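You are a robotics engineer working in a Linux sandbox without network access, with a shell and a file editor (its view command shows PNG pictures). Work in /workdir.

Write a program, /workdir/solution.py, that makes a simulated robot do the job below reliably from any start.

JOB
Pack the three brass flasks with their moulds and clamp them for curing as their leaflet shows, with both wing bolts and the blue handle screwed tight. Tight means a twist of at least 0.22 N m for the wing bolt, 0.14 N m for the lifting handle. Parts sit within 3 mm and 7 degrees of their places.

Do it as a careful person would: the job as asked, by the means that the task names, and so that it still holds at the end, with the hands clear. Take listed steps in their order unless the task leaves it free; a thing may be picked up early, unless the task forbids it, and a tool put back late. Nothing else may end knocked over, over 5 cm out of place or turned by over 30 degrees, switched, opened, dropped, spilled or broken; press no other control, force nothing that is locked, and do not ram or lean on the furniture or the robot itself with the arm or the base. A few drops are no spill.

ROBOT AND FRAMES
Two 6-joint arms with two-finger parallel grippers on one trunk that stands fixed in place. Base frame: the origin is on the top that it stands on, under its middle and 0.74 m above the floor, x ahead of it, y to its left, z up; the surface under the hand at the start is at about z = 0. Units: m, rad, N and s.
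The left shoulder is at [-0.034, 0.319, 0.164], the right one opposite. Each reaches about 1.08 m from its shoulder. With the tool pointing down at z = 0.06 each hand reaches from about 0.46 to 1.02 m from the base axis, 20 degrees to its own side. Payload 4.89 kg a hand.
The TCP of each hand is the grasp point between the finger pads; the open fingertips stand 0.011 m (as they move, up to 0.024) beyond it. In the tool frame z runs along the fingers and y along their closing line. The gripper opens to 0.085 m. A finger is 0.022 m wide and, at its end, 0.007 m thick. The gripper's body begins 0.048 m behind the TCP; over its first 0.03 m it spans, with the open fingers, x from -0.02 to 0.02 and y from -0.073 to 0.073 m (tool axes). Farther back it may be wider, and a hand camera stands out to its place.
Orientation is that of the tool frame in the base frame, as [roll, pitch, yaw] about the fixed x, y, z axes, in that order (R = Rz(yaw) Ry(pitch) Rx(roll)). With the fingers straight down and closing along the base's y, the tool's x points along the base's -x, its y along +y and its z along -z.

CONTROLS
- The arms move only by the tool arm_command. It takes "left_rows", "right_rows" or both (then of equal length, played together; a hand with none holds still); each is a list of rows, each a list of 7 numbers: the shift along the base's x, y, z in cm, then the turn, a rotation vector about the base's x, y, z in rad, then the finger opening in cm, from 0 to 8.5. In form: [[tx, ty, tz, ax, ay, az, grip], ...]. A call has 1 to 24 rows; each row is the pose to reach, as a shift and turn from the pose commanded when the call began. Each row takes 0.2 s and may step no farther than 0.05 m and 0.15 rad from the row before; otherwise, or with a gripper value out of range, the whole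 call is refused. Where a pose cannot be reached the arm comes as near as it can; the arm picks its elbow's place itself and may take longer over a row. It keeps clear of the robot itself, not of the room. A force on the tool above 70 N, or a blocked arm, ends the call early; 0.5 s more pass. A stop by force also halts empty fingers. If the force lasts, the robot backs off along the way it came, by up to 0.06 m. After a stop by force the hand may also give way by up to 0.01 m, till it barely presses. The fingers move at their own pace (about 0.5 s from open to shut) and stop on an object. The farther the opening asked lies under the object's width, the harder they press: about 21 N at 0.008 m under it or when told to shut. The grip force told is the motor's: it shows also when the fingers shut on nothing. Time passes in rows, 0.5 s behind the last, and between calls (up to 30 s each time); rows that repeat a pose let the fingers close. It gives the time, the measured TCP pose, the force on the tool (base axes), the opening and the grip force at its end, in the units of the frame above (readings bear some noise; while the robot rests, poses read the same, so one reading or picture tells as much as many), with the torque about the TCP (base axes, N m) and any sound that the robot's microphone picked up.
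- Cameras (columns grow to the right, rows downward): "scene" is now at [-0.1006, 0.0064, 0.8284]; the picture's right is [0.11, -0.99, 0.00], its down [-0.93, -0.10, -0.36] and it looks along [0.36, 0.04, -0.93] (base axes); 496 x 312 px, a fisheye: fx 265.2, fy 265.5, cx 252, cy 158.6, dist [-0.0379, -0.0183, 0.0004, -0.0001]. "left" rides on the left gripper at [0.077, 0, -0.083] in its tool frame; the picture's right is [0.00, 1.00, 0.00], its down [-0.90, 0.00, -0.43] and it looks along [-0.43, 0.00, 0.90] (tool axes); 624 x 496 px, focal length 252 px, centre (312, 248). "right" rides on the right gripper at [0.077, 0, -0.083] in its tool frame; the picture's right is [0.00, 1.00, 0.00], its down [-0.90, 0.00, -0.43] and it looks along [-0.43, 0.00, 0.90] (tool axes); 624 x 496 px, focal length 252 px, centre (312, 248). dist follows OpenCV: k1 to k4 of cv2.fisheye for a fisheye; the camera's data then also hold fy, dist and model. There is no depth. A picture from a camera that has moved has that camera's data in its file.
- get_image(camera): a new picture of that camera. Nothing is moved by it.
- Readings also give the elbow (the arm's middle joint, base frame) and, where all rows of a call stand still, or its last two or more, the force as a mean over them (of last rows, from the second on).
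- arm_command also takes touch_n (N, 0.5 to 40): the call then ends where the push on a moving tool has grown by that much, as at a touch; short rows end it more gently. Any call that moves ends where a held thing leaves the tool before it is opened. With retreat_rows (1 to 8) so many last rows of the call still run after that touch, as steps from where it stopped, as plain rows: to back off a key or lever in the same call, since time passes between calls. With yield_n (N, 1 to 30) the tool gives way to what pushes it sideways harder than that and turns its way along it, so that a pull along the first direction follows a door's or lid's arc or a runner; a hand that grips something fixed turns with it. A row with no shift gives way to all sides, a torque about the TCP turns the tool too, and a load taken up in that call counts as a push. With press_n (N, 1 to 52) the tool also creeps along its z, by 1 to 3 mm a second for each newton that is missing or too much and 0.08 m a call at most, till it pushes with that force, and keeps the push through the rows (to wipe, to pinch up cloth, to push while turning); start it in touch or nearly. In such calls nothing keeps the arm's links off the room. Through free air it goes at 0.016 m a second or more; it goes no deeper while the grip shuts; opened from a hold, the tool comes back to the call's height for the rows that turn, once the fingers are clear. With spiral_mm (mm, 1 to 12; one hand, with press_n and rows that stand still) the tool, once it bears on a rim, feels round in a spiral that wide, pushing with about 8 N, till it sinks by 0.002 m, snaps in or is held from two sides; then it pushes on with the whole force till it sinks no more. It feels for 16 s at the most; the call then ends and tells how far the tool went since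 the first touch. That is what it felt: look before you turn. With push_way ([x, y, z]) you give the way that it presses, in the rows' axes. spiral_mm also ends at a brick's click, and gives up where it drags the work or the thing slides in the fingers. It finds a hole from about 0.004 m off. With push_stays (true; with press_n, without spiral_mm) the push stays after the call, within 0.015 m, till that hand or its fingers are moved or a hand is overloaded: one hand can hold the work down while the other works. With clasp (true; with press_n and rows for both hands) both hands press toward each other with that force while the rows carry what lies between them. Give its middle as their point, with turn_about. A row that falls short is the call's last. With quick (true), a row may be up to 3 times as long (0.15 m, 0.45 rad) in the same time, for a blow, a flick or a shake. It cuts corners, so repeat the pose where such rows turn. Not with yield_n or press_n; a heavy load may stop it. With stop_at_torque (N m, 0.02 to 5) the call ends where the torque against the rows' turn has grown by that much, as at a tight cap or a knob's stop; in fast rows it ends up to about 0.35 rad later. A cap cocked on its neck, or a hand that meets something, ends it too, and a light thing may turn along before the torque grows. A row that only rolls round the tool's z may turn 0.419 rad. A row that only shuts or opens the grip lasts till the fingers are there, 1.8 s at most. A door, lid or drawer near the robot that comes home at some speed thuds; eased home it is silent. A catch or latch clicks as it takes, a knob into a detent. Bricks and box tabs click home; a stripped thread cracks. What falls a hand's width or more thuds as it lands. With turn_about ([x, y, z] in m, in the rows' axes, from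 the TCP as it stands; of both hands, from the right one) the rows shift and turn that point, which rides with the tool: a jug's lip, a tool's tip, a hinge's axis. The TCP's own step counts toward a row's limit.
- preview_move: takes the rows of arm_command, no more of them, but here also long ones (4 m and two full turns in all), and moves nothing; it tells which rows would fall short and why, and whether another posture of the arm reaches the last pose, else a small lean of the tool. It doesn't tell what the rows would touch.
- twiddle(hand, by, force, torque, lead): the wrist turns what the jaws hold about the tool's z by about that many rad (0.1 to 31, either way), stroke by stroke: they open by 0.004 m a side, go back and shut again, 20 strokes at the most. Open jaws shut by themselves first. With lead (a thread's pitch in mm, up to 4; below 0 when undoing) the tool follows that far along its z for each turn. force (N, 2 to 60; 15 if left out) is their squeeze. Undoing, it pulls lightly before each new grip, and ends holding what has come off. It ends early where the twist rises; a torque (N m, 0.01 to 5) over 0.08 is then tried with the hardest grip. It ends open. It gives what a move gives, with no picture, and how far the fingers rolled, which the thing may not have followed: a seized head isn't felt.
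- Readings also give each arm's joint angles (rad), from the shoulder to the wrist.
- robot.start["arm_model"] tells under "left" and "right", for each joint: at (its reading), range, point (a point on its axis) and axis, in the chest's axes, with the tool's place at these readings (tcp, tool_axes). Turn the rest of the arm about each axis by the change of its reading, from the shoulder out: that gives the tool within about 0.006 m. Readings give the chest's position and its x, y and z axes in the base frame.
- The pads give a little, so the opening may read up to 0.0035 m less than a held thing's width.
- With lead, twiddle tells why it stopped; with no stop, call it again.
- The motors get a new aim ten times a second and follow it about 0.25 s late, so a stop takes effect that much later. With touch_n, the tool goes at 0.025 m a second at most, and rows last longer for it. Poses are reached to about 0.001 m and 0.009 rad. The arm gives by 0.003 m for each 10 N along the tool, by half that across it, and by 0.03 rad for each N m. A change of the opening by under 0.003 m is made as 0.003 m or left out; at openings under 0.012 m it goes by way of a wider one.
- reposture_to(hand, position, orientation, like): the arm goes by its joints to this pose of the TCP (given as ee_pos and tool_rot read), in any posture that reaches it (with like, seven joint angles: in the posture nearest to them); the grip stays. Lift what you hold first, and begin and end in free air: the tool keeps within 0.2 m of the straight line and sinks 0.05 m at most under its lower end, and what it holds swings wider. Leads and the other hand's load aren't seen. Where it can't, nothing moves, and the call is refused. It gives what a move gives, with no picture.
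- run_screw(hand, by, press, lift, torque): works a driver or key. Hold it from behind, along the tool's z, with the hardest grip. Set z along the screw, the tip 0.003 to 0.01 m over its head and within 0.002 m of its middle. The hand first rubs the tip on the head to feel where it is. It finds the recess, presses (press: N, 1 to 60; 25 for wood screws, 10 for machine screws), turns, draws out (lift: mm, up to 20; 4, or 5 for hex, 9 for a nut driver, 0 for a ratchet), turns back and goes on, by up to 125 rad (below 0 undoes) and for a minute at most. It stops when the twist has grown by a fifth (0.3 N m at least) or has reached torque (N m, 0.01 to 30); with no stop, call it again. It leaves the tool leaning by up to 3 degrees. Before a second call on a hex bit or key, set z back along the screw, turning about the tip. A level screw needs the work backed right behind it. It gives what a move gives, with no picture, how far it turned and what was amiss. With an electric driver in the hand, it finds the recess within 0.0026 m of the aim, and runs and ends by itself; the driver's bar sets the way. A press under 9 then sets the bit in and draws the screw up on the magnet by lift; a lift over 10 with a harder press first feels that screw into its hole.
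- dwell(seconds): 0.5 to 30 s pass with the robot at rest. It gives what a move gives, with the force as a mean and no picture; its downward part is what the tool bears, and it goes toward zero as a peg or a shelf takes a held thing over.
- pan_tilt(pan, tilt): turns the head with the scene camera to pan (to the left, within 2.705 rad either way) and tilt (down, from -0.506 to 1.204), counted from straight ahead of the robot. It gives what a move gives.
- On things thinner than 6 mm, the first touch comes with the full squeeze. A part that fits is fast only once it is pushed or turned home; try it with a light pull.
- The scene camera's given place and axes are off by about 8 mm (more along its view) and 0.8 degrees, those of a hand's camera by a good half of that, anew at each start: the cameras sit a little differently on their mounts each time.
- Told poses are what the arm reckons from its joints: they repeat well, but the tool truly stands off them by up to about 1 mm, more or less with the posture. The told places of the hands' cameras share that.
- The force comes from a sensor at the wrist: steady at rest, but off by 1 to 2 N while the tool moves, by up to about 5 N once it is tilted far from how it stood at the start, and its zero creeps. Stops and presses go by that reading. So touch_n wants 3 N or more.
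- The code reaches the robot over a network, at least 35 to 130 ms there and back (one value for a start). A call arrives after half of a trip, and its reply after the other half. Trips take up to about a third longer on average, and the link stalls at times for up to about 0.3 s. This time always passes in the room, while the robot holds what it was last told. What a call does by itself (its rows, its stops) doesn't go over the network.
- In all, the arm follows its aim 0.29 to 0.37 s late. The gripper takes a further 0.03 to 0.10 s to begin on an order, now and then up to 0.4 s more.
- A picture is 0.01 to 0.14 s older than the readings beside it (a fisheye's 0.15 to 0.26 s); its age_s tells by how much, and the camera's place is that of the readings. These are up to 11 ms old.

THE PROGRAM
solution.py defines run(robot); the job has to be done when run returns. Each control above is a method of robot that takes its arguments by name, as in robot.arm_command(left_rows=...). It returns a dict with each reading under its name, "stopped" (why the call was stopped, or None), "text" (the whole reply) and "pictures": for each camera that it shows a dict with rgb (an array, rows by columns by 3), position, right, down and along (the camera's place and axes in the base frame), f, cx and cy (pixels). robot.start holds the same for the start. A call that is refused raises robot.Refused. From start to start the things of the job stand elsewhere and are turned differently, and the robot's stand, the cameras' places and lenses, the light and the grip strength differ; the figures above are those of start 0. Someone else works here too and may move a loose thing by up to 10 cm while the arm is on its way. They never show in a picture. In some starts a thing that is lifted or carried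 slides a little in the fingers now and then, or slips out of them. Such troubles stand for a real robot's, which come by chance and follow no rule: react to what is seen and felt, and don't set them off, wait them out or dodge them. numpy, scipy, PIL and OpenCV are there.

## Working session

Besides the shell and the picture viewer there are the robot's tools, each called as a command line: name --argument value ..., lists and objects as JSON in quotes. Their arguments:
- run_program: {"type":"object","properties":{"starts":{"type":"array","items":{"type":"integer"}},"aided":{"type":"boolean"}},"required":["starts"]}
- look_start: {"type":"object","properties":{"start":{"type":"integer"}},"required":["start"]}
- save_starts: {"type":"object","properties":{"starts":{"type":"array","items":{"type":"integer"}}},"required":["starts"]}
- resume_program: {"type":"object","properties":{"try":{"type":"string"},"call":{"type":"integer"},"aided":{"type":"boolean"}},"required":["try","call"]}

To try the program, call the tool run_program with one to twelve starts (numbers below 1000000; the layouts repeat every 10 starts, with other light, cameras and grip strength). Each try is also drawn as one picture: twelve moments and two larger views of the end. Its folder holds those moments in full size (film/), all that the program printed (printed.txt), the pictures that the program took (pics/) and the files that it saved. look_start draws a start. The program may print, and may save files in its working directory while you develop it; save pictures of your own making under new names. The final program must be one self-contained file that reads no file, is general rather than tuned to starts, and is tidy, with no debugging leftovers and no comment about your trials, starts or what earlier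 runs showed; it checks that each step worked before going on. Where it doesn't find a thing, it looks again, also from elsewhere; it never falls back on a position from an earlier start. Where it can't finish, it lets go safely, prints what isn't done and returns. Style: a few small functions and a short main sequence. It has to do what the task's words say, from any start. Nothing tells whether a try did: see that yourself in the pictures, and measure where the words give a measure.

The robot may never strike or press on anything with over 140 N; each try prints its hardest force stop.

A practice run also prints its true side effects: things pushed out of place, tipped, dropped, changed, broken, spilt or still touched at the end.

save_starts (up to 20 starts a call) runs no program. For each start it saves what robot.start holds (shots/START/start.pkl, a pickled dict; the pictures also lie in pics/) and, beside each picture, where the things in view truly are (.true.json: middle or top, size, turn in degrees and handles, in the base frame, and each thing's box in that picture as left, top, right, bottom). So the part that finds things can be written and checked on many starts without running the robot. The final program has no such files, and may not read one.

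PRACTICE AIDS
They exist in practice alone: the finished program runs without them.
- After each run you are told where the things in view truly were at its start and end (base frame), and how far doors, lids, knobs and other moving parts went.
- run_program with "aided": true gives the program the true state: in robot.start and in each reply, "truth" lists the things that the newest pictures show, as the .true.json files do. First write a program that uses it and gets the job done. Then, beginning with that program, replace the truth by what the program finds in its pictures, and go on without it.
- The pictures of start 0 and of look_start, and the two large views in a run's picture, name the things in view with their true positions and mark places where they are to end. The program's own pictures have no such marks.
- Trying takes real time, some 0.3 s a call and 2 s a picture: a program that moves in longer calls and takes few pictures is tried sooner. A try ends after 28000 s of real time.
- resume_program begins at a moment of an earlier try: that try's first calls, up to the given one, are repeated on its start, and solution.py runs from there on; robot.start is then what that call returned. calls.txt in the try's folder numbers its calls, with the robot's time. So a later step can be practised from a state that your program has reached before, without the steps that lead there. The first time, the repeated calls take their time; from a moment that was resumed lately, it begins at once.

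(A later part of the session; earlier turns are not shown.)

run_program --starts '[42,44,46,50,51,52,53,55,56,57,58,59]'

```text
start 42: the program ran to its end; ended at 1353 s after 780 calls; force stops 0; side effects: none; picture: runs/045_start42/film.png
truly, at the start (base frame, m): flask clamp base middle [0.254, -0.151, 0.031], turned -108.0 degrees; lower flask half middle [0.24, 0.003, 0.015], turned -110.0 degrees; bridge mould middle [0.344, 0.12, 0.013], turned -96.0 degrees; upper flask half middle [0.251, -0.294, 0.009], turned -88.0 degrees; flask lid middle [0.141, -0.298, 0.006], turned -113.0 degrees; lower flask half middle [0.343, 0.007, 0.015], turned -92.0 degrees; bridge mould middle [0.408, 0.122, 0.013], turned -74.0 degrees; upper flask half middle [0.331, -0.321, 0.009], turned -102.0 degrees; flask lid middle [0.227, -0.454, 0.006], turned -119.0 degrees; lower flask half middle [0.408, -0.005, 0.015], turned -89.0 degrees; bridge mould middle [0.147, 0.037, 0.013], turned -100.0 degrees; upper flask half middle [0.477, -0.086, 0.009], turned -91.0 degrees; flask lid middle [0.472, -0.234, 0.006], turned -92.0 degrees; pressure plate middle [0.41, -0.198, 0.01], turned -89.0 degrees; clamp spring middle [0.413, -0.088, 0.013], turned -83.0 degrees; clamp spring middle [0.483, 0.072, 0.013], turned -71.0 degrees
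truly, at the end (base frame, m): flask clamp base middle [0.254, -0.151, 0.031], turned -107.0 degrees; lower flask half middle [0.255, -0.152, 0.112], turned -108.0 degrees; upper flask half middle [0.254, -0.151, 0.039], turned -108.0 degrees; flask lid middle [0.255, -0.152, 0.094], turned -108.0 degrees; lower flask half middle [0.254, -0.15, 0.026], turned -108.0 degrees; upper flask half middle [0.254, -0.152, 0.125], turned -108.0 degrees; flask lid middle [0.254, -0.151, 0.051], turned -108.0 degrees; lower flask half middle [0.255, -0.151, 0.069], turned -108.0 degrees; upper flask half middle [0.255, -0.151, 0.082], turned -108.0 degrees; flask lid middle [0.254, -0.151, 0.137], turned -108.0 degrees; pressure plate middle [0.254, -0.151, 0.151], turned -107.0 degrees; clamp spring middle [0.271, -0.093, 0.168], turned -72.0 degrees; clamp spring middle [0.236, -0.208, 0.168], turned -56.0 degrees; wing bolt middle [0.272, -0.093, 0.128], turned -83.0 degrees; wing bolt middle [0.236, -0.208, 0.128], turned -83.0 degrees; lifting handle middle [0.254, -0.151, 0.177], turned -79.0 degrees
Looking again: the left hand does not hold its part.
Looking again: the left hand does not hold its part.
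Looking again: the left hand does not hold its part.
Looking again: the lid had to be slid out of a cramped place.
Done.

start 44: the program ran to its end; ended at 1012 s after 623 calls; force stops 0; side effects: none; picture: runs/045_start44/film.png
truly, at the start (base frame, m): flask clamp base middle [0.258, -0.157, 0.031], turned -91.0 degrees; lower flask half middle [0.161, -0.101, 0.015], turned -90.0 degrees; bridge mould middle [0.439, 0.028, 0.013], turned -80.0 degrees; upper flask half middle [0.185, -0.312, 0.009], turned -84.0 degrees; flask lid middle [0.261, -0.456, 0.006], turned -97.0 degrees; lower flask half middle [0.253, 0.006, 0.015], turned -88.0 degrees; bridge mould middle [0.409, 0.109, 0.013], turned -89.0 degrees; upper flask half middle [0.334, -0.312, 0.009], turned -91.0 degrees; flask lid middle [0.345, -0.451, 0.006], turned -92.0 degrees; lower flask half middle [0.365, 0.004, 0.015], turned -99.0 degrees; bridge mould middle [0.168, 0.08, 0.013], turned -96.0 degrees; upper flask half middle [0.46, -0.119, 0.009], turned -88.0 degrees; flask lid middle [0.483, -0.229, 0.006], turned -90.0 degrees; pressure plate middle [0.384, -0.153, 0.01], turned -96.0 degrees; clamp spring middle [0.446, -0.035, 0.013], turned -92.0 degrees; clamp spring middle [0.462, 0.133, 0.013], turned -78.0 degrees
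truly, at the end (base frame, m): flask clamp base middle [0.258, -0.157, 0.031], turned -91.0 degrees; lower flask half middle [0.258, -0.157, 0.112], turned -91.0 degrees; upper flask half middle [0.258, -0.158, 0.039], turned -91.0 degrees; flask lid middle [0.258, -0.157, 0.051], turned -91.0 degrees; lower flask half middle [0.258, -0.157, 0.026], turned -91.0 degrees; upper flask half middle [0.258, -0.157, 0.125], turned -91.0 degrees; flask lid middle [0.258, -0.158, 0.094], turned -92.0 degrees; lower flask half middle [0.258, -0.158, 0.069], turned -92.0 degrees; upper flask half middle [0.258, -0.158, 0.082], turned -92.0 degrees; flask lid middle [0.258, -0.158, 0.137], turned -89.0 degrees; pressure plate middle [0.257, -0.157, 0.151], turned -91.0 degrees; clamp spring middle [0.258, -0.097, 0.168], turned -97.0 degrees; clamp spring middle [0.256, -0.217, 0.168], turned -54.0 degrees; wing bolt middle [0.259, -0.097, 0.128], turned -51.0 degrees; wing bolt middle [0.257, -0.217, 0.128], turned -58.0 degrees; lifting handle middle [0.257, -0.157, 0.177], turned -53.0 degrees
Done.

start 46: the program ran to its end; ended at 1333 s after 731 calls; force stops 0; side effects: none; picture: runs/045_start46/film.png
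truly, at the start (base frame, m): flask clamp base middle [0.286, -0.361, 0.031], turned -80.0 degrees; lower flask half middle [0.18, -0.294, 0.015], turned -97.0 degrees; bridge mould middle [0.325, -0.092, 0.013], turned -106.0 degrees; upper flask half middle [0.192, -0.491, 0.009], turned -86.0 degrees; flask lid middle [0.18, -0.648, 0.006], turned -74.0 degrees; lower flask half middle [0.281, -0.205, 0.015], turned -104.0 degrees; bridge mould middle [0.442, -0.088, 0.013], turned -96.0 degrees; upper flask half middle [0.277, -0.511, 0.009], turned -84.0 degrees; flask lid middle [0.308, -0.626, 0.006], turned -101.0 degrees; lower flask half middle [0.384, -0.199, 0.015], turned -88.0 degrees; bridge mould middle [0.15, -0.17, 0.013], turned -109.0 degrees; upper flask half middle [0.473, -0.291, 0.009], turned -90.0 degrees; flask lid middle [0.488, -0.413, 0.006], turned -84.0 degrees; pressure plate middle [0.399, -0.361, 0.01], turned -87.0 degrees; clamp spring middle [0.476, -0.209, 0.013], turned -98.0 degrees; clamp spring middle [0.467, -0.163, 0.013], turned -82.0 degrees
truly, at the end (base frame, m): flask clamp base middle [0.286, -0.361, 0.031], turned -80.0 degrees; lower flask half middle [0.286, -0.362, 0.069], turned -80.0 degrees; upper flask half middle [0.286, -0.361, 0.125], turned -80.0 degrees; flask lid middle [0.286, -0.362, 0.051], turned -81.0 degrees; lower flask half middle [0.286, -0.362, 0.026], turned -80.0 degrees; upper flask half middle [0.286, -0.362, 0.039], turned -81.0 degrees; flask lid middle [0.287, -0.362, 0.094], turned -81.0 degrees; lower flask half middle [0.287, -0.361, 0.112], turned -80.0 degrees; upper flask half middle [0.287, -0.362, 0.082], turned -81.0 degrees; flask lid middle [0.286, -0.361, 0.137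], turned -80.0 degrees; pressure plate middle [0.286, -0.362, 0.151], turned -80.0 degrees; clamp spring middle [0.296, -0.421, 0.168], turned -86.0 degrees; clamp spring middle [0.276, -0.303, 0.168], turned -76.0 degrees; wing bolt middle [0.275, -0.302, 0.128], turned -47.0 degrees; wing bolt middle [0.296, -0.42, 0.127], turned -89.0 degrees; lifting handle middle [0.286, -0.362, 0.177], turned -93.0 degrees
Looking again: the left hand does not hold its part.
Looking again: the upper half had to be slid out of a cramped place.
Done.

start 50: the program ran to its end; ended at 1020 s after 618 calls; force stops 0; side effects: none; picture: runs/045_start50/film.png
truly, at the start (base frame, m): flask clamp base middle [0.289, -0.143, 0.031], turned -95.0 degrees; lower flask half middle [0.129, -0.122, 0.015], turned -56.0 degrees; bridge mould middle [0.326, 0.129, 0.013], turned -81.0 degrees; upper flask half middle [0.178, -0.299, 0.009], turned -56.0 degrees; flask lid middle [0.228, -0.459, 0.006], turned -81.0 degrees; lower flask half middle [0.349, 0.005, 0.015], turned -83.0 degrees; bridge mould middle [0.407, 0.123, 0.013], turned -104.0 degrees; upper flask half middle [0.281, -0.317, 0.009], turned -99.0 degrees; flask lid middle [0.355, -0.468, 0.006], turned -68.0 degrees; lower flask half middle [0.419, -0.003, 0.015], turned -90.0 degrees; bridge mould middle [0.163, 0.111, 0.013], turned -114.0 degrees; upper flask half middle [0.495, -0.095, 0.009], turned -83.0 degrees; flask lid middle [0.457, -0.214, 0.006], turned -79.0 degrees; pressure plate middle [0.376, -0.156, 0.01], turned -96.0 degrees; clamp spring middle [0.478, 0.027, 0.013], turned -68.0 degrees; clamp spring middle [0.479, 0.126, 0.013], turned -75.0 degrees
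truly, at the end (base frame, m): flask clamp base middle [0.289, -0.142, 0.031], turned -95.0 degrees; lower flask half middle [0.29, -0.143, 0.069], turned -96.0 degrees; upper flask half middle [0.289, -0.143, 0.039], turned -96.0 degrees; flask lid middle [0.29, -0.143, 0.051], turned -95.0 degrees; lower flask half middle [0.29, -0.143, 0.112], turned -95.0 degrees; upper flask half middle [0.289, -0.143, 0.125], turned -95.0 degrees; flask lid middle [0.289, -0.143, 0.094], turned -95.0 degrees; lower flask half middle [0.289, -0.143, 0.026], turned -95.0 degrees; upper flask half middle [0.289, -0.143, 0.082], turned -96.0 degrees; flask lid middle [0.289, -0.142, 0.137], turned -95.0 degrees; pressure plate middle [0.289, -0.143, 0.151], turned -95.0 degrees; clamp spring middle [0.294, -0.083, 0.168], turned -74.0 degrees; clamp spring middle [0.283, -0.202, 0.168], turned -74.0 degrees; wing bolt middle [0.294, -0.083, 0.128], turned -59.0 degrees; wing bolt middle [0.284, -0.202, 0.128], turned -80.0 degrees; lifting handle middle [0.289, -0.143, 0.177], turned -103.0 degrees
Done.

start 51: the program ran to its end; ended at 4193 s after 1060 calls; force stops 0; side effects: none; picture: runs/045_start51/film.png
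truly, at the start (base frame, m): flask clamp base middle [0.268, -0.152, 0.031], turned -92.0 degrees; lower flask half middle [0.18, -0.043, 0.015], turned -93.0 degrees; bridge mould middle [0.329, 0.103, 0.013], turned -98.0 degrees; upper flask half middle [0.142, -0.266, 0.009], turned -108.0 degrees; flask lid middle [0.242, -0.438, 0.006], turned -111.0 degrees; lower flask half middle [0.266, -0.003, 0.015], turned -78.0 degrees; bridge mould middle [0.403, 0.129, 0.013], turned -107.0 degrees; upper flask half middle [0.347, -0.329, 0.009], turned -98.0 degrees; flask lid middle [0.367, -0.461, 0.006], turned -75.0 degrees; lower flask half middle [0.394, 0.005, 0.015], turned -86.0 degrees; bridge mould middle [0.164, 0.087, 0.013], turned -69.0 degrees; upper flask half middle [0.462, -0.081, 0.009], turned -89.0 degrees; flask lid middle [0.465, -0.217, 0.006], turned -77.0 degrees; pressure plate middle [0.364, -0.148, 0.01], turned -97.0 degrees; clamp spring middle [0.473, 0.013, 0.013], turned -81.0 degrees; clamp spring middle [0.494, 0.081, 0.013], turned -112.0 degrees
truly, at the end (base frame, m): flask clamp base middle [0.268, -0.152, 0.031], turned -92.0 degrees; lower flask half middle [0.18, -0.043, 0.015], turned -93.0 degrees; bridge mould middle [0.329, 0.103, 0.013], turned -98.0 degrees; upper flask half middle [0.142, -0.266, 0.009], turned -108.0 degrees; flask lid middle [0.242, -0.438, 0.006], turned -111.0 degrees; lower flask half middle [0.271, 0.078, 0.015], turned -77.0 degrees; bridge mould middle [0.403, 0.129, 0.013], turned -107.0 degrees; upper flask half middle [0.347, -0.329, 0.009], turned -98.0 degrees; flask lid middle [0.367, -0.461, 0.006], turned -75.0 degrees; lower flask half middle [0.394, 0.005, 0.015], turned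 -86.0 degrees; bridge mould middle [0.164, 0.087, 0.013], turned -69.0 degrees; upper flask half middle [0.462, -0.081, 0.009], turned -89.0 degrees; flask lid middle [0.465, -0.217, 0.006], turned -77.0 degrees; pressure plate middle [0.364, -0.148, 0.01], turned -97.0 degrees; clamp spring middle [0.473, 0.013, 0.013], turned -81.0 degrees; clamp spring middle [0.494, 0.081, 0.013], turned -112.0 degrees
Looking again: the lower half is not where it should be.
Looking again: the wing bolt is not to be found.
Looking again: the spring is not to be found.
Looking again: the wing bolt is not to be found.
Looking again: the wing bolt is not to be found.
Looking again: the wing bolt is not to be found.
Looking again: the wing bolt is not to be found.
Looking again: the wing bolt is not to be found.
Stopped: too many mishaps in one step. Not in place: pressure plate, handle, yellow mould, blue mould, pink mould, lower half, upper half, lid, lower half, upper half, lid, lower half, upper half, lid, spring, spring, wing bolt, wing bolt. In place but not tight: nothing.

start 52: the program ran to its end; ended at 758 s after 336 calls; force stops 0; side effects: none; picture: runs/045_start52/film.png
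truly, at the start (base frame, m): flask clamp base middle [0.254, -0.151, 0.031], turned -108.0 degrees; lower flask half middle [0.24, 0.003, 0.015], turned -110.0 degrees; bridge mould middle [0.344, 0.12, 0.013], turned -96.0 degrees; upper flask half middle [0.251, -0.294, 0.009], turned -88.0 degrees; flask lid middle [0.141, -0.298, 0.006], turned -113.0 degrees; lower flask half middle [0.343, 0.007, 0.015], turned -92.0 degrees; bridge mould middle [0.408, 0.122, 0.013], turned -74.0 degrees; upper flask half middle [0.331, -0.321, 0.009], turned -102.0 degrees; flask lid middle [0.227, -0.454, 0.006], turned -119.0 degrees; lower flask half middle [0.408, -0.005, 0.015], turned -89.0 degrees; bridge mould middle [0.147, 0.037, 0.013], turned -100.0 degrees; upper flask half middle [0.477, -0.086, 0.009], turned -91.0 degrees; flask lid middle [0.472, -0.234, 0.006], turned -92.0 degrees; pressure plate middle [0.41, -0.198, 0.01], turned -89.0 degrees; clamp spring middle [0.413, -0.088, 0.013], turned -83.0 degrees; clamp spring middle [0.483, 0.072, 0.013], turned -71.0 degrees
truly, at the end (base frame, m): flask clamp base middle [0.254, -0.151, 0.031], turned -108.0 degrees; lower flask half middle [0.24, 0.003, 0.015], turned -110.0 degrees; bridge mould middle [0.255, -0.151, 0.031], turned -108.0 degrees; upper flask half middle [0.258, -0.238, 0.018], turned -131.0 degrees; flask lid middle [0.141, -0.298, 0.006], turned -113.0 degrees; lower flask half middle [0.255, -0.15, 0.026], turned -108.0 degrees; upper flask half middle [0.331, -0.321, 0.009], turned -102.0 degrees; flask lid middle [0.217, -0.448, 0.006], turned -123.0 degrees; lower flask half middle [0.408, -0.005, 0.015], turned -89.0 degrees; bridge mould middle [0.147, 0.037, 0.013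], turned -100.0 degrees; upper flask half middle [0.255, -0.15, 0.039], turned -108.0 degrees; flask lid middle [0.472, -0.234, 0.006], turned -92.0 degrees; pressure plate middle [0.41, -0.198, 0.01], turned -89.0 degrees; clamp spring middle [0.413, -0.088, 0.013], turned -83.0 degrees; wing bolt middle [0.469, -0.351, 0.081], turned -11.0 degrees; wing bolt middle [0.449, -0.453, 0.081], turned -11.0 degrees
Looking again: the left hand does not hold its part.
Looking again: the left hand does not hold its part.
Looking again: the left arm fell short.
Looking again: the left arm fell short.
Looking again: the left arm fell short.
Looking again: the left arm fell short.
Looking again: the left arm fell short.
Looking again: the left arm fell short.
Looking again: the left arm fell short.
Stopped: too many mishaps in one step. Not in place: pressure plate, handle, blue mould, pink mould, lid, lower half, upper half, lid, lower half, upper half, lid, spring, spring, wing bolt, wing bolt. In place but not tight: nothing.

start 53: the program ran to its end; ended at 1113 s after 655 calls; force stops 0; side effects: none; picture: runs/045_start53/film.png
truly, at the start (base frame, m): flask clamp base middle [0.286, -0.16, 0.031], turned -92.0 degrees; lower flask half middle [0.192, -0.033, 0.015], turned -111.0 degrees; bridge mould middle [0.341, 0.121, 0.013], turned -77.0 degrees; upper flask half middle [0.129, -0.171, 0.009], turned -87.0 degrees; flask lid middle [0.229, -0.435, 0.006], turned -83.0 degrees; lower flask half middle [0.276, -0.011, 0.015], turned -83.0 degrees; bridge mould middle [0.409, 0.107, 0.013], turned -101.0 degrees; upper flask half middle [0.367, -0.319, 0.009], turned -57.0 degrees; flask lid middle [0.33, -0.446, 0.006], turned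 -75.0 degrees; lower flask half middle [0.389, 0.003, 0.015], turned -93.0 degrees; bridge mould middle [0.237, 0.145, 0.013], turned -74.0 degrees; upper flask half middle [0.487, -0.098, 0.009], turned -90.0 degrees; flask lid middle [0.486, -0.222, 0.006], turned -91.0 degrees; pressure plate middle [0.409, -0.17, 0.01], turned -87.0 degrees; clamp spring middle [0.454, -0.014, 0.013], turned -90.0 degrees; clamp spring middle [0.453, 0.031, 0.013], turned -82.0 degrees
truly, at the end (base frame, m): flask clamp base middle [0.286, -0.16, 0.031], turned -92.0 degrees; lower flask half middle [0.287, -0.161, 0.069], turned -93.0 degrees; upper flask half middle [0.287, -0.161, 0.082], turned -93.0 degrees; flask lid middle [0.287, -0.16, 0.137], turned -93.0 degrees; lower flask half middle [0.287, -0.16, 0.026], turned -92.0 degrees; upper flask half middle [0.287, -0.16, 0.039], turned -92.0 degrees; flask lid middle [0.287, -0.161, 0.051], turned -92.0 degrees; lower flask half middle [0.287, -0.161, 0.112], turned -93.0 degrees; upper flask half middle [0.287, -0.161, 0.125], turned -93.0 degrees; flask lid middle [0.287, -0.161, 0.094], turned -92.0 degrees; pressure plate middle [0.286, -0.16, 0.151], turned -92.0 degrees; clamp spring middle [0.289, -0.1, 0.168], turned -95.0 degrees; clamp spring middle [0.284, -0.219, 0.168], turned -84.0 degrees; wing bolt middle [0.289, -0.1, 0.128], turned -63.0 degrees; wing bolt middle [0.284, -0.22, 0.128], turned -67.0 degrees; lifting handle middle [0.286, -0.16, 0.177], turned -109.0 degrees
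Looking again: the lid had to be slid out of a cramped place.
Done.

start 55: the program ran to its end; ended at 1200 s after 711 calls; force stops 0; side effects: none; picture: runs/045_start55/film.png
truly, at the start (base frame, m): flask clamp base middle [0.265, -0.161, 0.031], turned -86.0 degrees; lower flask half middle [0.207, -0.016, 0.015], turned -77.0 degrees; bridge mould middle [0.313, 0.092, 0.013], turned -88.0 degrees; upper flask half middle [0.23, -0.306, 0.009], turned -92.0 degrees; flask lid middle [0.136, -0.303, 0.006], turned -98.0 degrees; lower flask half middle [0.32, -0.007, 0.015], turned -90.0 degrees; bridge mould middle [0.388, 0.135, 0.013], turned -91.0 degrees; upper flask half middle [0.319, -0.31, 0.009], turned -104.0 degrees; flask lid middle [0.295, -0.427, 0.006], turned -57.0 degrees; lower flask half middle [0.393, 0.005, 0.015], turned -99.0 degrees; bridge mould middle [0.127, -0.008, 0.013], turned -118.0 degrees; upper flask half middle [0.466, -0.072, 0.009], turned -86.0 degrees; flask lid middle [0.457, -0.212, 0.006], turned -98.0 degrees; pressure plate middle [0.361, -0.15, 0.01], turned -74.0 degrees; clamp spring middle [0.472, 0.028, 0.013], turned -88.0 degrees; clamp spring middle [0.467, 0.128, 0.013], turned -101.0 degrees
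truly, at the end (base frame, m): flask clamp base middle [0.265, -0.161, 0.031], turned -86.0 degrees; lower flask half middle [0.265, -0.161, 0.069], turned -87.0 degrees; upper flask half middle [0.265, -0.161, 0.082], turned -87.0 degrees; flask lid middle [0.265, -0.161, 0.051], turned -87.0 degrees; lower flask half middle [0.266, -0.16, 0.112], turned -86.0 degrees; upper flask half middle [0.265, -0.161, 0.039], turned -87.0 degrees; flask lid middle [0.265, -0.16, 0.137], turned -84.0 degrees; lower flask half middle [0.265, -0.161, 0.026], turned -87.0 degrees; upper flask half middle [0.266, -0.16, 0.125], turned -86.0 degrees; flask lid middle [0.265, -0.16, 0.094], turned -87.0 degrees; pressure plate middle [0.265, -0.161, 0.151], turned -86.0 degrees; clamp spring middle [0.26, -0.101, 0.168], turned -84.0 degrees; clamp spring middle [0.268, -0.22, 0.168], turned -92.0 degrees; wing bolt middle [0.261, -0.101, 0.128], turned -52.0 degrees; wing bolt middle [0.269, -0.22, 0.128], turned -83.0 degrees; lifting handle middle [0.265, -0.161, 0.177], turned -50.0 degrees
Looking again: the lower half is not where it should be.
Looking again: the left hand does not hold its part.
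Done.

start 56: the program ran to its end; ended at 1475 s after 774 calls; force stops 0; side effects: none; picture: runs/045_start56/film.png
truly, at the start (base frame, m): flask clamp base middle [0.286, -0.361, 0.031], turned -80.0 degrees; lower flask half middle [0.18, -0.293, 0.015], turned -97.0 degrees; bridge mould middle [0.325, -0.092, 0.013], turned -106.0 degrees; upper flask half middle [0.192, -0.491, 0.009], turned -86.0 degrees; flask lid middle [0.18, -0.648, 0.006], turned -74.0 degrees; lower flask half middle [0.281, -0.205, 0.015], turned -104.0 degrees; bridge mould middle [0.442, -0.088, 0.013], turned -96.0 degrees; upper flask half middle [0.277, -0.511, 0.009], turned -84.0 degrees; flask lid middle [0.308, -0.626, 0.006], turned -101.0 degrees; lower flask half middle [0.384, -0.199, 0.015], turned -88.0 degrees; bridge mould middle [0.151, -0.17, 0.013], turned -109.0 degrees; upper flask half middle [0.473, -0.291, 0.009], turned -90.0 degrees; flask lid middle [0.488, -0.413, 0.006], turned -84.0 degrees; pressure plate middle [0.399, -0.361, 0.01], turned -87.0 degrees; clamp spring middle [0.476, -0.209, 0.013], turned -98.0 degrees; clamp spring middle [0.467, -0.163, 0.013], turned -82.0 degrees
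truly, at the end (base frame, m): flask clamp base middle [0.286, -0.361, 0.031], turned -80.0 degrees; lower flask half middle [0.286, -0.362, 0.069], turned -80.0 degrees; upper flask half middle [0.286, -0.362, 0.125], turned -81.0 degrees; flask lid middle [0.286, -0.361, 0.051], turned -80.0 degrees; lower flask half middle [0.286, -0.362, 0.026], turned -80.0 degrees; upper flask half middle [0.286, -0.362, 0.039], turned -80.0 degrees; flask lid middle [0.287, -0.363, 0.094], turned -80.0 degrees; lower flask half middle [0.286, -0.362, 0.112], turned -81.0 degrees; upper flask half middle [0.286, -0.362, 0.082], turned -80.0 degrees; flask lid middle [0.286, -0.362, 0.137], turned -80.0 degrees; pressure plate middle [0.286, -0.361, 0.151], turned -80.0 degrees; clamp spring middle [0.296, -0.421, 0.168], turned -86.0 degrees; clamp spring middle [0.275, -0.302, 0.168], turned -72.0 degrees; wing bolt middle [0.275, -0.302, 0.128], turned -66.0 degrees; wing bolt middle [0.296, -0.42, 0.128], turned -62.0 degrees; lifting handle middle [0.286, -0.361, 0.177], turned -98.0 degrees
Looking again: the upper half had to be slid out of a cramped place.
Looking again: the fingers met something beside the pressure plate.
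Done.

start 57: the program ran to its end; ended at 1142 s after 639 calls; force stops 0; side effects: none; picture: runs/045_start57/film.png
truly, at the start (base frame, m): flask clamp base middle [0.297, -0.155, 0.031], turned -77.0 degrees; lower flask half middle [0.118, -0.057, 0.015], turned -64.0 degrees; bridge mould middle [0.364, 0.131, 0.013], turned -87.0 degrees; upper flask half middle [0.175, -0.325, 0.009], turned -119.0 degrees; flask lid middle [0.209, -0.465, 0.006], turned -109.0 degrees; lower flask half middle [0.327, 0.001, 0.015], turned -113.0 degrees; bridge mould middle [0.433, 0.113, 0.013], turned -95.0 degrees; upper flask half middle [0.307, -0.313, 0.009], turned -84.0 degrees; flask lid middle [0.317, -0.428, 0.006], turned -108.0 degrees; lower flask half middle [0.415, -0.004, 0.015], turned -88.0 degrees; bridge mould middle [0.206, 0.126, 0.013], turned -73.0 degrees; upper flask half middle [0.475, -0.109, 0.009], turned -89.0 degrees; flask lid middle [0.465, -0.227, 0.006], turned -93.0 degrees; pressure plate middle [0.397, -0.194, 0.01], turned -95.0 degrees; clamp spring middle [0.48, -0.018, 0.013], turned -124.0 degrees; clamp spring middle [0.479, 0.035, 0.013], turned -86.0 degrees
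truly, at the end (base frame, m): flask clamp base middle [0.297, -0.155, 0.031], turned -77.0 degrees; lower flask half middle [0.297, -0.155, 0.026], turned -78.0 degrees; upper flask half middle [0.297, -0.154, 0.039], turned -78.0 degrees; flask lid middle [0.297, -0.154, 0.137], turned -77.0 degrees; lower flask half middle [0.297, -0.155, 0.069], turned -78.0 degrees; upper flask half middle [0.297, -0.154, 0.125], turned -77.0 degrees; flask lid middle [0.297, -0.155, 0.051], turned -78.0 degrees; lower flask half middle [0.297, -0.155, 0.112], turned -78.0 degrees; upper flask half middle [0.298, -0.155, 0.082], turned -78.0 degrees; flask lid middle [0.297, -0.154, 0.094], turned -78.0 degrees; pressure plate middle [0.297, -0.155, 0.151], turned -77.0 degrees; clamp spring middle [0.311, -0.214, 0.168], turned -108.0 degrees; clamp spring middle [0.284, -0.097, 0.168], turned -98.0 degrees; wing bolt middle [0.284, -0.096, 0.128], turned -44.0 degrees; wing bolt middle [0.31, -0.213, 0.128], turned -35.0 degrees; lifting handle middle [0.297, -0.155, 0.177], turned -61.0 degrees
Looking again: the lid had to be slid out of a cramped place.
Done.

start 58: the program ran to its end; ended at 1398 s after 742 calls; force stops 0; side effects: none; picture: runs/045_start58/film.png
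truly, at the start (base frame, m): flask clamp base middle [0.312, -0.159, 0.031], turned -91.0 degrees; lower flask half middle [0.142, -0.046, 0.015], turned -100.0 degrees; bridge mould middle [0.419, 0.046, 0.013], turned -84.0 degrees; upper flask half middle [0.191, -0.273, 0.009], turned -60.0 degrees; flask lid middle [0.266, -0.429, 0.006], turned -92.0 degrees; lower flask half middle [0.22, -0.022, 0.015], turned -99.0 degrees; bridge mould middle [0.41, 0.134, 0.013], turned -77.0 degrees; upper flask half middle [0.325, -0.297, 0.009], turned -86.0 degrees; flask lid middle [0.405, -0.405, 0.006], turned -98.0 degrees; lower flask half middle [0.396, -0.05, 0.015], turned -89.0 degrees; bridge mould middle [0.22, 0.085, 0.013], turned -68.0 degrees; upper flask half middle [0.472, -0.063, 0.009], turned -87.0 degrees; flask lid middle [0.48, -0.214, 0.006], turned -82.0 degrees; pressure plate middle [0.4, -0.188, 0.01], turned -96.0 degrees; clamp spring middle [0.501, 0.013, 0.013], turned -79.0 degrees; clamp spring middle [0.488, 0.099, 0.013], turned -100.0 degrees
truly, at the end (base frame, m): flask clamp base middle [0.312, -0.159, 0.031], turned -91.0 degrees; lower flask half middle [0.313, -0.159, 0.026], turned -91.0 degrees; upper flask half middle [0.312, -0.159, 0.039], turned -91.0 degrees; flask lid middle [0.313, -0.16, 0.137], turned -90.0 degrees; lower flask half middle [0.312, -0.16, 0.069], turned -92.0 degrees; upper flask half middle [0.312, -0.16, 0.082], turned -92.0 degrees; flask lid middle [0.313, -0.159, 0.051], turned -91.0 degrees; lower flask half middle [0.313, -0.16, 0.112], turned -91.0 degrees; upper flask half middle [0.313, -0.16, 0.125], turned -91.0 degrees; flask lid middle [0.312, -0.16, 0.094], turned -92.0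 degrees; pressure plate middle [0.312, -0.159, 0.151], turned -91.0 degrees; clamp spring middle [0.311, -0.219, 0.168], turned -74.0 degrees; clamp spring middle [0.314, -0.099, 0.168], turned -101.0 degrees; wing bolt middle [0.314, -0.099, 0.128], turned -66.0 degrees; wing bolt middle [0.311, -0.219, 0.128], turned -77.0 degrees; lifting handle middle [0.312, -0.159, 0.177], turned -97.0 degrees
Looking again: the left hand does not hold its part.
Looking again: the lid is not where it should be.
Looking again: the left hand does not hold its part.
Done.

start 59: the program ran to its end; ended at 1169 s after 674 calls; force stops 0; side effects: none; picture: runs/045_start59/film.png
truly, at the start (base frame, m): flask clamp base middle [0.263, -0.154, 0.031], turned -100.0 degrees; lower flask half middle [0.142, -0.019, 0.015], turned -98.0 degrees; bridge mould middle [0.311, 0.116, 0.013], turned -80.0 degrees; upper flask half middle [0.198, -0.314, 0.009], turned -103.0 degrees; flask lid middle [0.216, -0.447, 0.006], turned -114.0 degrees; lower flask half middle [0.278, 0.0, 0.015], turned -77.0 degrees; bridge mould middle [0.42, 0.116, 0.013], turned -102.0 degrees; upper flask half middle [0.309, -0.311, 0.009], turned -91.0 degrees; flask lid middle [0.313, -0.44, 0.006], turned -99.0 degrees; lower flask half middle [0.383, 0.0, 0.015], turned -78.0 degrees; bridge mould middle [0.184, 0.111, 0.013], turned -57.0 degrees; upper flask half middle [0.471, -0.157, 0.009], turned -96.0 degrees; flask lid middle [0.491, -0.278, 0.006], turned -87.0 degrees; pressure plate middle [0.4, -0.143, 0.01], turned -84.0 degrees; clamp spring middle [0.511, -0.065, 0.013], turned -83.0 degrees; clamp spring middle [0.453, -0.031, 0.013], turned -62.0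 degrees
truly, at the end (base frame, m): flask clamp base middle [0.262, -0.154, 0.031], turned -99.0 degrees; lower flask half middle [0.263, -0.154, 0.026], turned -100.0 degrees; upper flask half middle [0.263, -0.153, 0.039], turned -100.0 degrees; flask lid middle [0.263, -0.153, 0.051], turned -99.0 degrees; lower flask half middle [0.262, -0.154, 0.069], turned -100.0 degrees; upper flask half middle [0.263, -0.154, 0.082], turned -100.0 degrees; flask lid middle [0.263, -0.154, 0.094], turned -100.0 degrees; lower flask half middle [0.263, -0.154, 0.112], turned -100.0 degrees; upper flask half middle [0.263, -0.154, 0.125], turned -100.0 degrees; flask lid middle [0.263, -0.154, 0.137], turned -100.0 degrees; pressure plate middle [0.263, -0.154, 0.151], turned -99.0 degrees; clamp spring middle [0.273, -0.096, 0.168], turned -96.0 degrees; clamp spring middle [0.254, -0.213, 0.168], turned -77.0 degrees; wing bolt middle [0.272, -0.095, 0.128], turned -72.0 degrees; wing bolt middle [0.253, -0.213, 0.128], turned -76.0 degrees; lifting handle middle [0.263, -0.154, 0.177], turned -90.0 degrees
Looking again: the lower half is not where it should be.
Looking again: the left hand does not hold its part.
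Done.
```

```bash
cd /workdir/runs; cut -c1-230 045_start51/log.txt | head -60; echo; cut -c1-260 045_start52/log.txt | tail -62
```

```text
  16   25.5 recognise 6 views, missing []
  27   60.6 calibrate left [ 6.2 -1.5  2.7 -7.9 11.1 -7.6  2. ]
  40   94.4 calibrate right [-3.1  2.6 -0.5 -2.7  0.3 -3.6  0.1]
  40   94.4 == lower half
  44  107.9 refit    0.5 FAILED the lower half is not where it should be
  44  107.9 take  lower half  FAILED the lower half is not where it should be
  44  107.9 insert  lower half  FAILED the lower half is not where it should be
  44  107.9 == recover
  66  146.0 refit 0.3 base+0 s 0.64 moved [-0.1  0.  -0. ] 
  76  195.4 examine wing bolt 4 views 0.39 at [463.8 241.8  94. ] tilt 33 
  84  232.2 examine wing bolt 4 views 0.42 at [ 471.  -308.7   73.1] tilt 4 
  94  277.6 examine wing bolt 4 views 0.33 at [ 272.8 -151.6   99.3] tilt 36 
 102  319.3 examine wing bolt 4 views 0.40 at [ 520.4 -103.1   31.2] tilt 92 
 111  358.3 examine wing bolt 4 views 0.52 at [ 529.1 -150.2    8.5] tilt 90 
 120  398.1 examine wing bolt 4 views 0.37 at [295.3 -54.7 144. ] tilt 30 
 137  483.9 examine wing bolt 4 views 0.49 at [528.8   4.7   5.1] tilt 90 
 146  521.3 examine wing bolt 4 views 0.35 at [443.3 256.1 123.1] tilt 3 
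 163  600.1 examine wing bolt 4 views 0.34 at [397.4 320.9 159.1] tilt 13 
 172  636.1 examine wing bolt 4 views 0.34 at [ 222.4 -167.1   30.1] tilt 94 
 190  729.6 examine wing bolt 4 views 0.53 at [ 529.2 -114.3    7.4] tilt 89 
 211  818.9 examine wing bolt 4 views 0.31 at [383.3 348.9 110.6] tilt 39 
 211  818.9 find_again  wing bolt  FAILED the wing bolt is not to be found
 211  818.9 recover  FAILED the wing bolt is not to be found
 211  818.9 == recover
 234  873.2 refit 0.3 base+0 s 0.61 moved [-0.3 -0.2  0. ] 
 243  901.4 examine spring 4 views 0.55 at [471.4  11.8  12.5] tilt 5 
 252  921.2 examine spring 4 views 0.00 at [ 268.1 -151.8   24.9] tilt 0 
 270  969.7 examine spring 4 views 0.30 at [484.7 347.7   9.3] tilt 33 
 280  997.3 examine spring 4 views 0.30 at [256.1 208.3  20.2] tilt 21 
 290 1021.1 examine spring 4 views 0.13 at [491.5 198.4  16. ] tilt 80 
 310 1074.8 examine spring 4 views 0.26 at [239.8 241.6  34.5] tilt 88 
 320 1097.1 examine spring 4 views 0.34 at [235.5 241.7  26.4] tilt 23 
 337 1154.1 find_again  spring  FAILED the spring is not to be found
 337 1154.1 recover  FAILED the spring is not to be found
 337 1154.1 == recover
 359 1207.5 refit 0.3 base+0 s 0.61 moved [-0.  -0.2  0. ] 
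 368 1235.7 examine spring 4 views 0.58 at [471.1  12.   12.9] tilt 3 
 368 1235.7 find_again spring from [467.6  16.7  -0. ] to [471.  12.  -0.] tilt 0 fallen False 
 377 1269.0 examine lower half 4 views 0.49 at [269.7  76.5   9.4] tilt 0 
 377 1269.0 find_again lower half from [266.5  -2.8  -0. ] to [269.4  76.8  -0. ] tilt 0 fallen False 
 385 1308.3 examine wing bolt 4 views 0.39 at [ 465.3 -302.9   72.8] tilt 2 
 395 1348.7 examine wing bolt 4 views 0.31 at [ 269.7 -153.    80.7] tilt 4 
 403 1384.1 examine wing bolt 4 views 0.50 at [ 529.1 -148.4    8.2] tilt 88 
 412 1421.5 examine wing bolt 4 views 0.38 at [323.3 -14.4 116.3] tilt 37 
 422 1461.3 examine wing bolt 4 views 0.33 at [226.5 -16.9  93.3] tilt 34 
 441 1543.1 examine wing bolt 4 views 0.33 at [428.2 249.5 103.9] tilt 5 
 449 1576.0 examine wing bolt 4 views 0.51 at [ 528.9 -146.7    8.7] tilt 89 
 467 1657.0 examine wing bolt 4 views 0.33 at [427.  272.6  86.1] tilt 25 
 475 1690.1 examine wing bolt 4 views 0.53 at [ 529.1 -122.9    7.8] tilt 87 
 492 1784.1 examine wing bolt 4 views 0.32 at [ 217.8 -162.5   36.2] tilt 87 
 501 1818.2 find_again  wing bolt  FAILED the wing bolt is not to be found
 501 1818.2 recover  FAILED the wing bolt is not to be found
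 501 1818.2 == recover
 522 1883.7 refit 0.3 base+0 s 0.63 moved [-0.2 -0.3 -0. ] 
 530 1923.6 examine wing bolt 4 views 0.51 at [ 529.4 -107.5    6.6] tilt 91 
 539 1956.4 examine wing bolt 4 views 0.40 at [ 468.4 -308.7   73.6] tilt 3 
 549 1997.4 examine wing bolt 4 views 0.31 at [ 269.7 -153.1   80.2] tilt 4 
 558 2037.4 examine wing bolt 4 views 0.42 at [401.9 253.  212.9] tilt 26 
 566 2070.5 examine wing bolt 4 views 0.46 at [ 528.8 -116.3    8.7] tilt 89 
 574 2103.5 examine wing bolt 4 views 0.45 at [ 529.8 -140.6    6.7] tilt 91 

 100  203.1 refit 0.3 base+2 s 0.77 moved [-0.1 -0.2  0. ] 
 109  239.5 examine upper half 4 views 0.77 at [ 257.7 -236.7   17.6] tilt 16 
 109  239.5 find_again upper half from [ 251.2 -293.3    0. ] to [ 256.7 -234.5    9. ] tilt 16 fallen True 
 109  239.5 recover [('handl', [461.0, -402.0, 27.0], 0), ('upper', [257.0, -234.0, 9.0], 16)]
 109  239.5 == upper half
 111  264.4 refit 0.5 upper half+0 s 0.81 moved [-1.1  1.9  0. ] 
 115  271.8 take upper half left cost 0.3 tilt 1 aside 0 w 0.0481 g 30.4
 117  274.6 sight_load upper half s 0.68/0.74 slid [ 0.  -0.3 -0.  -0.1 -0. ] (free [-0.5 -1.   0.6]) 
 117  274.6 refit 0.3 base+2 s 0.81 moved [ 0.1  0.4 -0. ] 
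 119  279.6 set_down left True miss [ 0.2  0.1  0.1 -0.1  0.1 -0. ] F [-0.1  0.  -1.9]
 122  282.3 refit 0.3 base+2 s 0.85 moved [ 0.1  0.2 -0. ] 
 122  282.3 refit 0.4 upper half+0 s 0.76 moved [ 0.4  0.4 -0.3] 
 122  282.3 insert upper half on seat [ 0.3  0.1 -0.3] on base [ 0.4  0.4 -0.6]
 122  282.3 == lid
 124  286.5 refit 0.5 lid+0 s 0.93 moved [ 0.4  3.6 -1.5] 
 128  293.9    ! left stopped in row 5 (left hand): the held thing left the tool; the commanded pose is now the measured one [] [0.3, 1.9, -0.6]
 128  293.9    play failed: the left hand does not hold its part miss [ 0.   0.4  0.1  0.1 -0.  -0.1] F [ 0.3  1.9 -0.6] at [ 230.3 -446.7   82.9] q [1.07, 0.9, 1.21, 2.53, 1.0, 2.26] 
 128  293.9 take  lid  FAILED the left hand does not hold its part
 128  293.9 insert  lid  FAILED the left hand does not hold its part
 128  293.9 == recover
 152  336.9 refit 0.3 base+3 s 0.78 moved [-0.2 -0.2 -0.1] 
 158  363.8    ! left  ["left hand out of reach, approached as far as the arm can: row 3 (row 3: the arm would meet the robot's body; short by 0.015 m and 0.0 rad)"] [-0.2, 0.1, -0.1]
 158  363.8    play failed: the left arm fell short miss [-5.3 16.1 41.7 -0.1  0.2  0. ] F [-0.2  0.1 -0.1] at [ 211.8 -423.3  235.9] q [1.24, 1.05, 0.26, 1.31, 1.57, -0.34] 
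 158  363.8 find_again  lid  FAILED the left arm fell short
 158  363.8 recover  FAILED the left arm fell short
 158  363.8 == recover
 181  403.6 refit 0.3 base+3 s 0.76 moved [-0. -0. -0.] 
 187  430.5    ! left  ["left hand out of reach, approached as far as the arm can: row 3 (row 3: the arm would meet the robot's body; short by 0.016 m and 0.0 rad)"] [-0.4, 0.0, 0.2]
 187  430.5    play failed: the left arm fell short miss [-5.8 16.3 42.5  0.1  0.1  0.1] F [-0.4  0.   0.2] at [ 211.3 -423.1  236.6] q [1.24, 1.05, 0.24, 1.3, 1.57, -0.33] 
 187  430.5 find_again  lid  FAILED the left arm fell short
 187  430.5 recover  FAILED the left arm fell short
 187  430.5 == recover
 209  469.6 refit 0.3 base+3 s 0.77 moved [-0.3  0.  -0.1] 
 215  496.0    ! left  ["left hand out of reach, approached as far as the arm can: row 3 (row 3: the arm would meet the robot's body; short by 0.016 m and 0.0 rad)"] [-0.2, 0.4, 0.0]
 215  496.0    play failed: the left arm fell short miss [-5.4 17.  42.7  0.2  0.2 -0.1] F [-0.2  0.4  0. ] at [ 211.6 -422.7  236.6] q [1.24, 1.06, 0.24, 1.29, 1.57, -0.34] 
 215  496.0 find_again  lid  FAILED the left arm fell short
 215  496.0 recover  FAILED the left arm fell short
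 215  496.0 == recover
 238  535.7 refit 0.3 base+3 s 0.76 moved [-0.3 -0.2 -0.1] 
 244  561.9    ! left  ["left hand out of reach, approached as far as the arm can: row 3 (row 3: the arm would meet the robot's body; short by 0.018 m and 0.0 rad)"] [-0.5, 0.1, 0.6]
 244  561.9    play failed: the left arm fell short miss [-5.4 17.3 43.9  0.  -0.1  0.2] F [-0.5  0.1  0.6] at [ 211.6 -422.3  238. ] q [1.24, 1.04, 0.26, 1.31, 1.57, -0.33] 
 244  561.9 find_again  lid  FAILED the left arm fell short
 244  561.9 recover  FAILED the left arm fell short
 244  561.9 == recover
 268  602.8 refit 0.3 base+3 s 0.77 moved [-0.2 -0.3 -0. ] 
 274  628.8    ! left  ["left hand out of reach, approached as far as the arm can: row 3 (row 3: the arm would meet the robot's body; short by 0.014 m and 0.0 rad)"] [-0.4, 0.1, 0.4]
 274  628.8    play failed: the left arm fell short miss [-5.2 15.7 39.8 -0.2  0.2 -0.1] F [-0.4  0.1  0.4] at [ 211.7 -423.8  234. ] q [1.23, 1.04, 0.28, 1.32, 1.57, -0.34] 
 274  628.8 find_again  lid  FAILED the left arm fell short
 274  628.8 recover  FAILED the left arm fell short
 274  628.8 == recover
 299  670.8 refit 0.3 base+3 s 0.77 moved [-0.1  0.1 -0. ] 
 305  694.1    ! left  ["left hand out of reach, approached as far as the arm can: row 3 (row 3: the arm would meet the robot's body; short by 0.012 m and 0.0 rad)"] [-0.5, 0.1, 0.5]
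 305  694.1    play failed: the left arm fell short miss [-5.6 15.3 38.9 -0.1  0.   0.1] F [-0.5  0.1  0.5] at [ 211.4 -424.2  233.1] q [1.24, 1.05, 0.26, 1.32, 1.57, -0.33] 
 305  694.1 find_again  lid  FAILED the left arm fell short
 305  694.1 recover  FAILED the left arm fell short
 305  694.1 == recover
 328  733.3 refit 0.3 base+3 s 0.77 moved [-0.  -0.1 -0.1] 
 334  756.1    ! left  ["left hand out of reach, approached as far as the arm can: row 3 (row 3: the arm would meet the robot's body; short by 0.014 m and 0.0 rad)"] [-0.4, 0.1, 0.6]
 334  756.1    play failed: the left arm fell short miss [-5.3 15.7 40.3 -0.1 -0.1  0. ] F [-0.4  0.1  0.6] at [ 211.8 -423.7  234.6] q [1.24, 1.05, 0.26, 1.31, 1.57, -0.34] 
 334  756.1 find_again  lid  FAILED the left arm fell short
 334  756.1 recover  FAILED the left arm fell short
 336  758.0 end
```

```bash
cd /workdir; cut -c1-130 tmp/syn1.txt; pgrep -fa t92
```

```text
0 -0.1 ok t 498 cpu 213 rv5 low yel upp+8 lidR+16 low blu upp lid-40x-12(3) low pin DRAWl[0.072 0.    0.   ] yaw-22 tilt15 upp lid
1 0.0 ok t 428 cpu 71 rv4 low yel upp+16 lid+16 low blu upp lid-16 low pin upp lid pre spr spr han+8(6) turn:l sv180,120,60 win+8 
2 -0.1 ok t 493 cpu 362 rv5 low yel upp lid-40 low blu upp lid-24 low pin DRAWl[0.072 0.    0.   ] yaw9 tilt30 upp lid pre spr spr
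3 -0.2 FAIL Looking again: there is no room to take the upper half. t 256 cpu 591 rv3 low yel upp-24 lidRx12 low blu upp lidR-32 l
4 -0.2 ok t 536 cpu 48 rv6 low+16 yel-16(5) uppR-40s(5) lidR low blu-8 uppR lidR+24(5) low pin upp lid+16 pre spr+8 spr+8 hanR+8(7
5 -0.2 ok t 577 cpu 46 rv8 low+16 yel uppR+32 lidR low blu upp-24 lid-24 low pin upp DRAWr[-0.046  0.08   0.   ] yaw-157 tilt15 pr
6 0.0 ok t 438 cpu 43 rv4 low-24 yel upp lid-16 low-8 blu upp lid low pin upp DRAWl[0.045 0.026 0.   ] yaw22 tilt30 lid+16 pre spr
7 -0.1 ok t 483 cpu 56 rv8 low yel upp lid+32x12(3) low blu upp lid-32 low pin DRAWl[0.072 0.    0.   ] yaw11 tilt30 upp lid pre-1
8 -0.2 FAIL Looking again: there is no room to take the upper half. t 240 cpu 339 rv5 low yel-8 upp+24 lidR+8 low blu upp lidR+16(
9 0.0 ok t 432 cpu 21 rv4 low-8 yel upp-16 lid+16 low blu-8 upp lid+8 low pin upp lid pre spr spr han+8(6) turn:l sv180,120,60 win
10 -0.2 FAIL Looking again: there is no room to take the lid. t 237 cpu 153 rv5 low+24 yel upp+32 lidR low blu upp-24 lidR+40x12(7
11 0.0 ok t 466 cpu 38 rv4 low-24 yel upp-32 lid low blu upp lid low pin upp DRAWl[0.045 0.026 0.   ] yaw3 tilt15 lid pre spr spr 
12 0.0 ok t 432 cpu 22 rv4 low+24 yel upp+8 lid+8s(10) low blu upp lid-8 low pin upp lid pre spr spr han+8(6) turn:l sv180,120,60 
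13 -0.1 ok t 491 cpu 75 rv8 low yel upp lid+32x12(3) low blu-8 upp lid+32 low pin DRAWl[0.052 0.    0.   ] yaw-30 tilt15 upp lid p
14 0.0 ok t 429 cpu 22 rv4 low-8 yel upp+16 lid+32x12(9) low blu upp lid low pin upp lid pre spr spr han turn:l sv180,120,60 win s
15 -0.1 ok t 478 cpu 87 rv7 low yel+16 upp lid-32x-12(17) low blu upp lidR low pin DRAWl[0.072 0.    0.   ] yaw-1 tilt30 upp lid p
16 0.0 ok t 430 cpu 23 rv4 pre low yel upp lid-40x-12 low+8 blu upp lid low pin upp lid pre spr spr han+8(6) turn:l sv180,120,60 w
17 -0.2 FAIL Looking again: there is no room to turn the wing bolt. t 481 cpu 47 rv6 low yel upp-32(9) lidR low blu upp-24 lidR-40
18 -0.1 ok t 499 cpu 39 rv8 low yel upp-24 lid-32 low blu upp lid low pin upp DRAWr[0.046 0.08  0.   ] yaw14 tilt15 lid+24 pre spr
19 0.0 ok t 432 cpu 21 rv4 low-24 yel upp lid+8x-12(11) low blu upp lid-8s(7) low pin-8 upp lid pre spr spr han+8(7) turn:l sv180,
20 -0.1 ok t 464 cpu 80 rv5 low yel upp-8 lid-32x-12 low blu upp lid-32 low pin DRAWl[ 0.062 -0.036  0.   ] yaw31 tilt30 upp+16 li
21 0.0 ok t 436 cpu 21 rv4 low-8 yel upp lid+16x-12(11) low blu upp lid+8 low pin upp-8 lid pre spr spr han(4) turn:l sv180,120,60
22 -0.2 FAIL Looking again: there is no room to take the upper half. t 246 cpu 235 rv5 low yel upp-16 lidR low blu upp lidR(19) lo
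23 0.0 ok t 441 cpu 40 rv4 low yel upp lid+32s(4) low blu upp lid low pin upp DRAWl[0.046 0.08  0.   ] yaw16 tilt30 lid pre spr sp
24 0.0 ok t 456 cpu 44 rv4 low+16 yel upp-24x-12^(7) lid-8 low blu upp lid low pin upp DRAWl[0.045 0.026 0.   ] yaw43 tilt15 lid+8
25 0.0 ok t 439 cpu 21 rv6 low yel upp lid-8 low blu upp lid+8 low pin+40(5) upp lid pre spr spr han+8(7) turn:l sv180,120,60 win+
26 -0.1 ok t 497 cpu 25 rv5 low yel upp-24x-12(3) lidR low blu upp lid-32 low pin upp lid-24(3) pre spr+8 spr han+16(16) turn:l sv
27 0.0 ok t 432 cpu 22 rv4 low yel upp+8 lid+32x12 low blu-8 upp lid+8 low pin upp lid pre spr spr han+16(15) turn:l sv180,120,60 
28 0.0 ok t 451 cpu 22 rv7 low+8 yel upp lid-40x-12 low blu upp lid low pin upp lid pre+32x12 spr spr han+8(7) turn:l sv180,120,60
29 -0.1 ok t 480 cpu 24 rv5 low yel uppR-48x-12^(13) lid-32x-12(7) low blu upp-24 lid-24 low pin upp lid pre spr spr+8 hanR turn:l
30 0.0 ok t 427 cpu 20 rv4 low yel upp lid+16x-12sn(5) low blu upp lid-8 low pin upp lid-8 pre-8 spr spr han+8(6) turn:l sv180,120
31 0.0 ok t 436 cpu 19 rv4 low yel upp lidR-48x-12(8) low blu upp lid low pin upp lid pre spr spr han+16(14) turn:l sv180,120,60 w
32 -0.1 FAIL Looking again: there is no room to take the upper half. t 232 cpu 229 rv6 low yel upp-24 lid+40(23) low blu upp lidR+
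33 -0.1 ok t 479 cpu 32 rv5 low yel upp-24 lid-32x-12(19) low blu upp lidR+16 low pin upp lid+24 pre spr spr hanR(4) turn:l sv180,
34 0.0 ok t 434 cpu 23 rv7 low yel upp lid+16 low blu upp lid-16 low pin upp lid pre+24x12 spr spr han+8(6) turn:l sv180,120,60 wi
35 0.0 ok t 439 cpu 21 rv4 low+32 yel upp lid+16x-12(8) low blu upp lid+8 low pin upp lid+8 pre spr spr han+16(14) turn:l sv180,12
36 0.0 ok t 449 cpu 21 rv4 low yel upp lidR-48x-12(6) low blu upp lid low pin-8 upp lid pre spr spr han+8(6) turn:l sv180,120,60 w
37 0.0 ok t 436 cpu 21 rv4 low yel upp+16x12 lidx-12(20) low blu upp lid low pin upp lid pre spr spr han turn:l sv180,120,60 win s
38 0.0 ok t 439 cpu 19 rv4 low yel upp lid+16 low blu upp lid low pin+40s upp lid pre spr spr han+8(7) turn:l sv180,120,60 win sid
39 -0.1 FAIL Looking again: there is no room to take the lid. t 225 cpu 142 rv6 low yel upp-32x-12^(8) lidR low blu upp lid low pi
40 0.0 ok t 413 cpu 21 rv4 low yel upp lid-32 low blu upp lid low pin upp lid pre spr spr han(4) turn:l sv180,120,60 win side-90 w
41 0.0 ok t 444 cpu 38 rv7 lowx12 yel upp lid-24x-12s(5) low-32 blu upp lid low pin upp DRAWl[0.045 0.026 0.   ] yaw13 tilt30 lid+
42 0.0 ok t 431 cpu 24 rv4 low+32x12 yel upp-16 lid+16x-12s(7) low blu upp lid-40x-12(4) low pin upp lid-8 pre spr+8 spr han+8(6) 
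43 0.0 ok t 435 cpu 20 rv4 low+24 yel upp+16 lid+32x12 low blu upp lid low pin upp lid pre spr spr han+8(6) turn:l sv180,120,60 wi
44 -0.2 FAIL Looking again: there is no room to take the upper half. t 235 cpu 265 rv5 low yel upp-16 lidR low blu upp lidR+16s(9)
45 -0.1 FAIL Looking again: the right arm finds no free way. t 161 cpu 57 rv5 low yel upp lid+32 low blu upp DRAWr[-0.026 -0.045  
46 0.0 ok t 432 cpu 21 rv4 low-32 yel upp lid+16x-12(14) low-8 blu-8 upp lid+8 low pin upp lid pre spr spr han+8(7) turn:l sv180,1
47 0.0 ok t 429 cpu 22 rv4 low yel upp-8 lid-24s(5) low blu upp lid+16 low pin+32 upp lid+16 pre spr spr+8 han turn:l sv180,120,60
48 0.0 ok t 443 cpu 37 rv4 low-24 yel upp+16 lid+8 low blu upp lid low pin upp DRAWl[0.072 0.    0.   ] yaw15 tilt30 lid+24 pre sp
49 0.0 ok t 451 cpu 21 rv4 low yel upp(3) lid-16 low blu upp lid+16 low pin+24 upp lid pre-24 spr spr han+8(7) turn:l sv180,120,60
```

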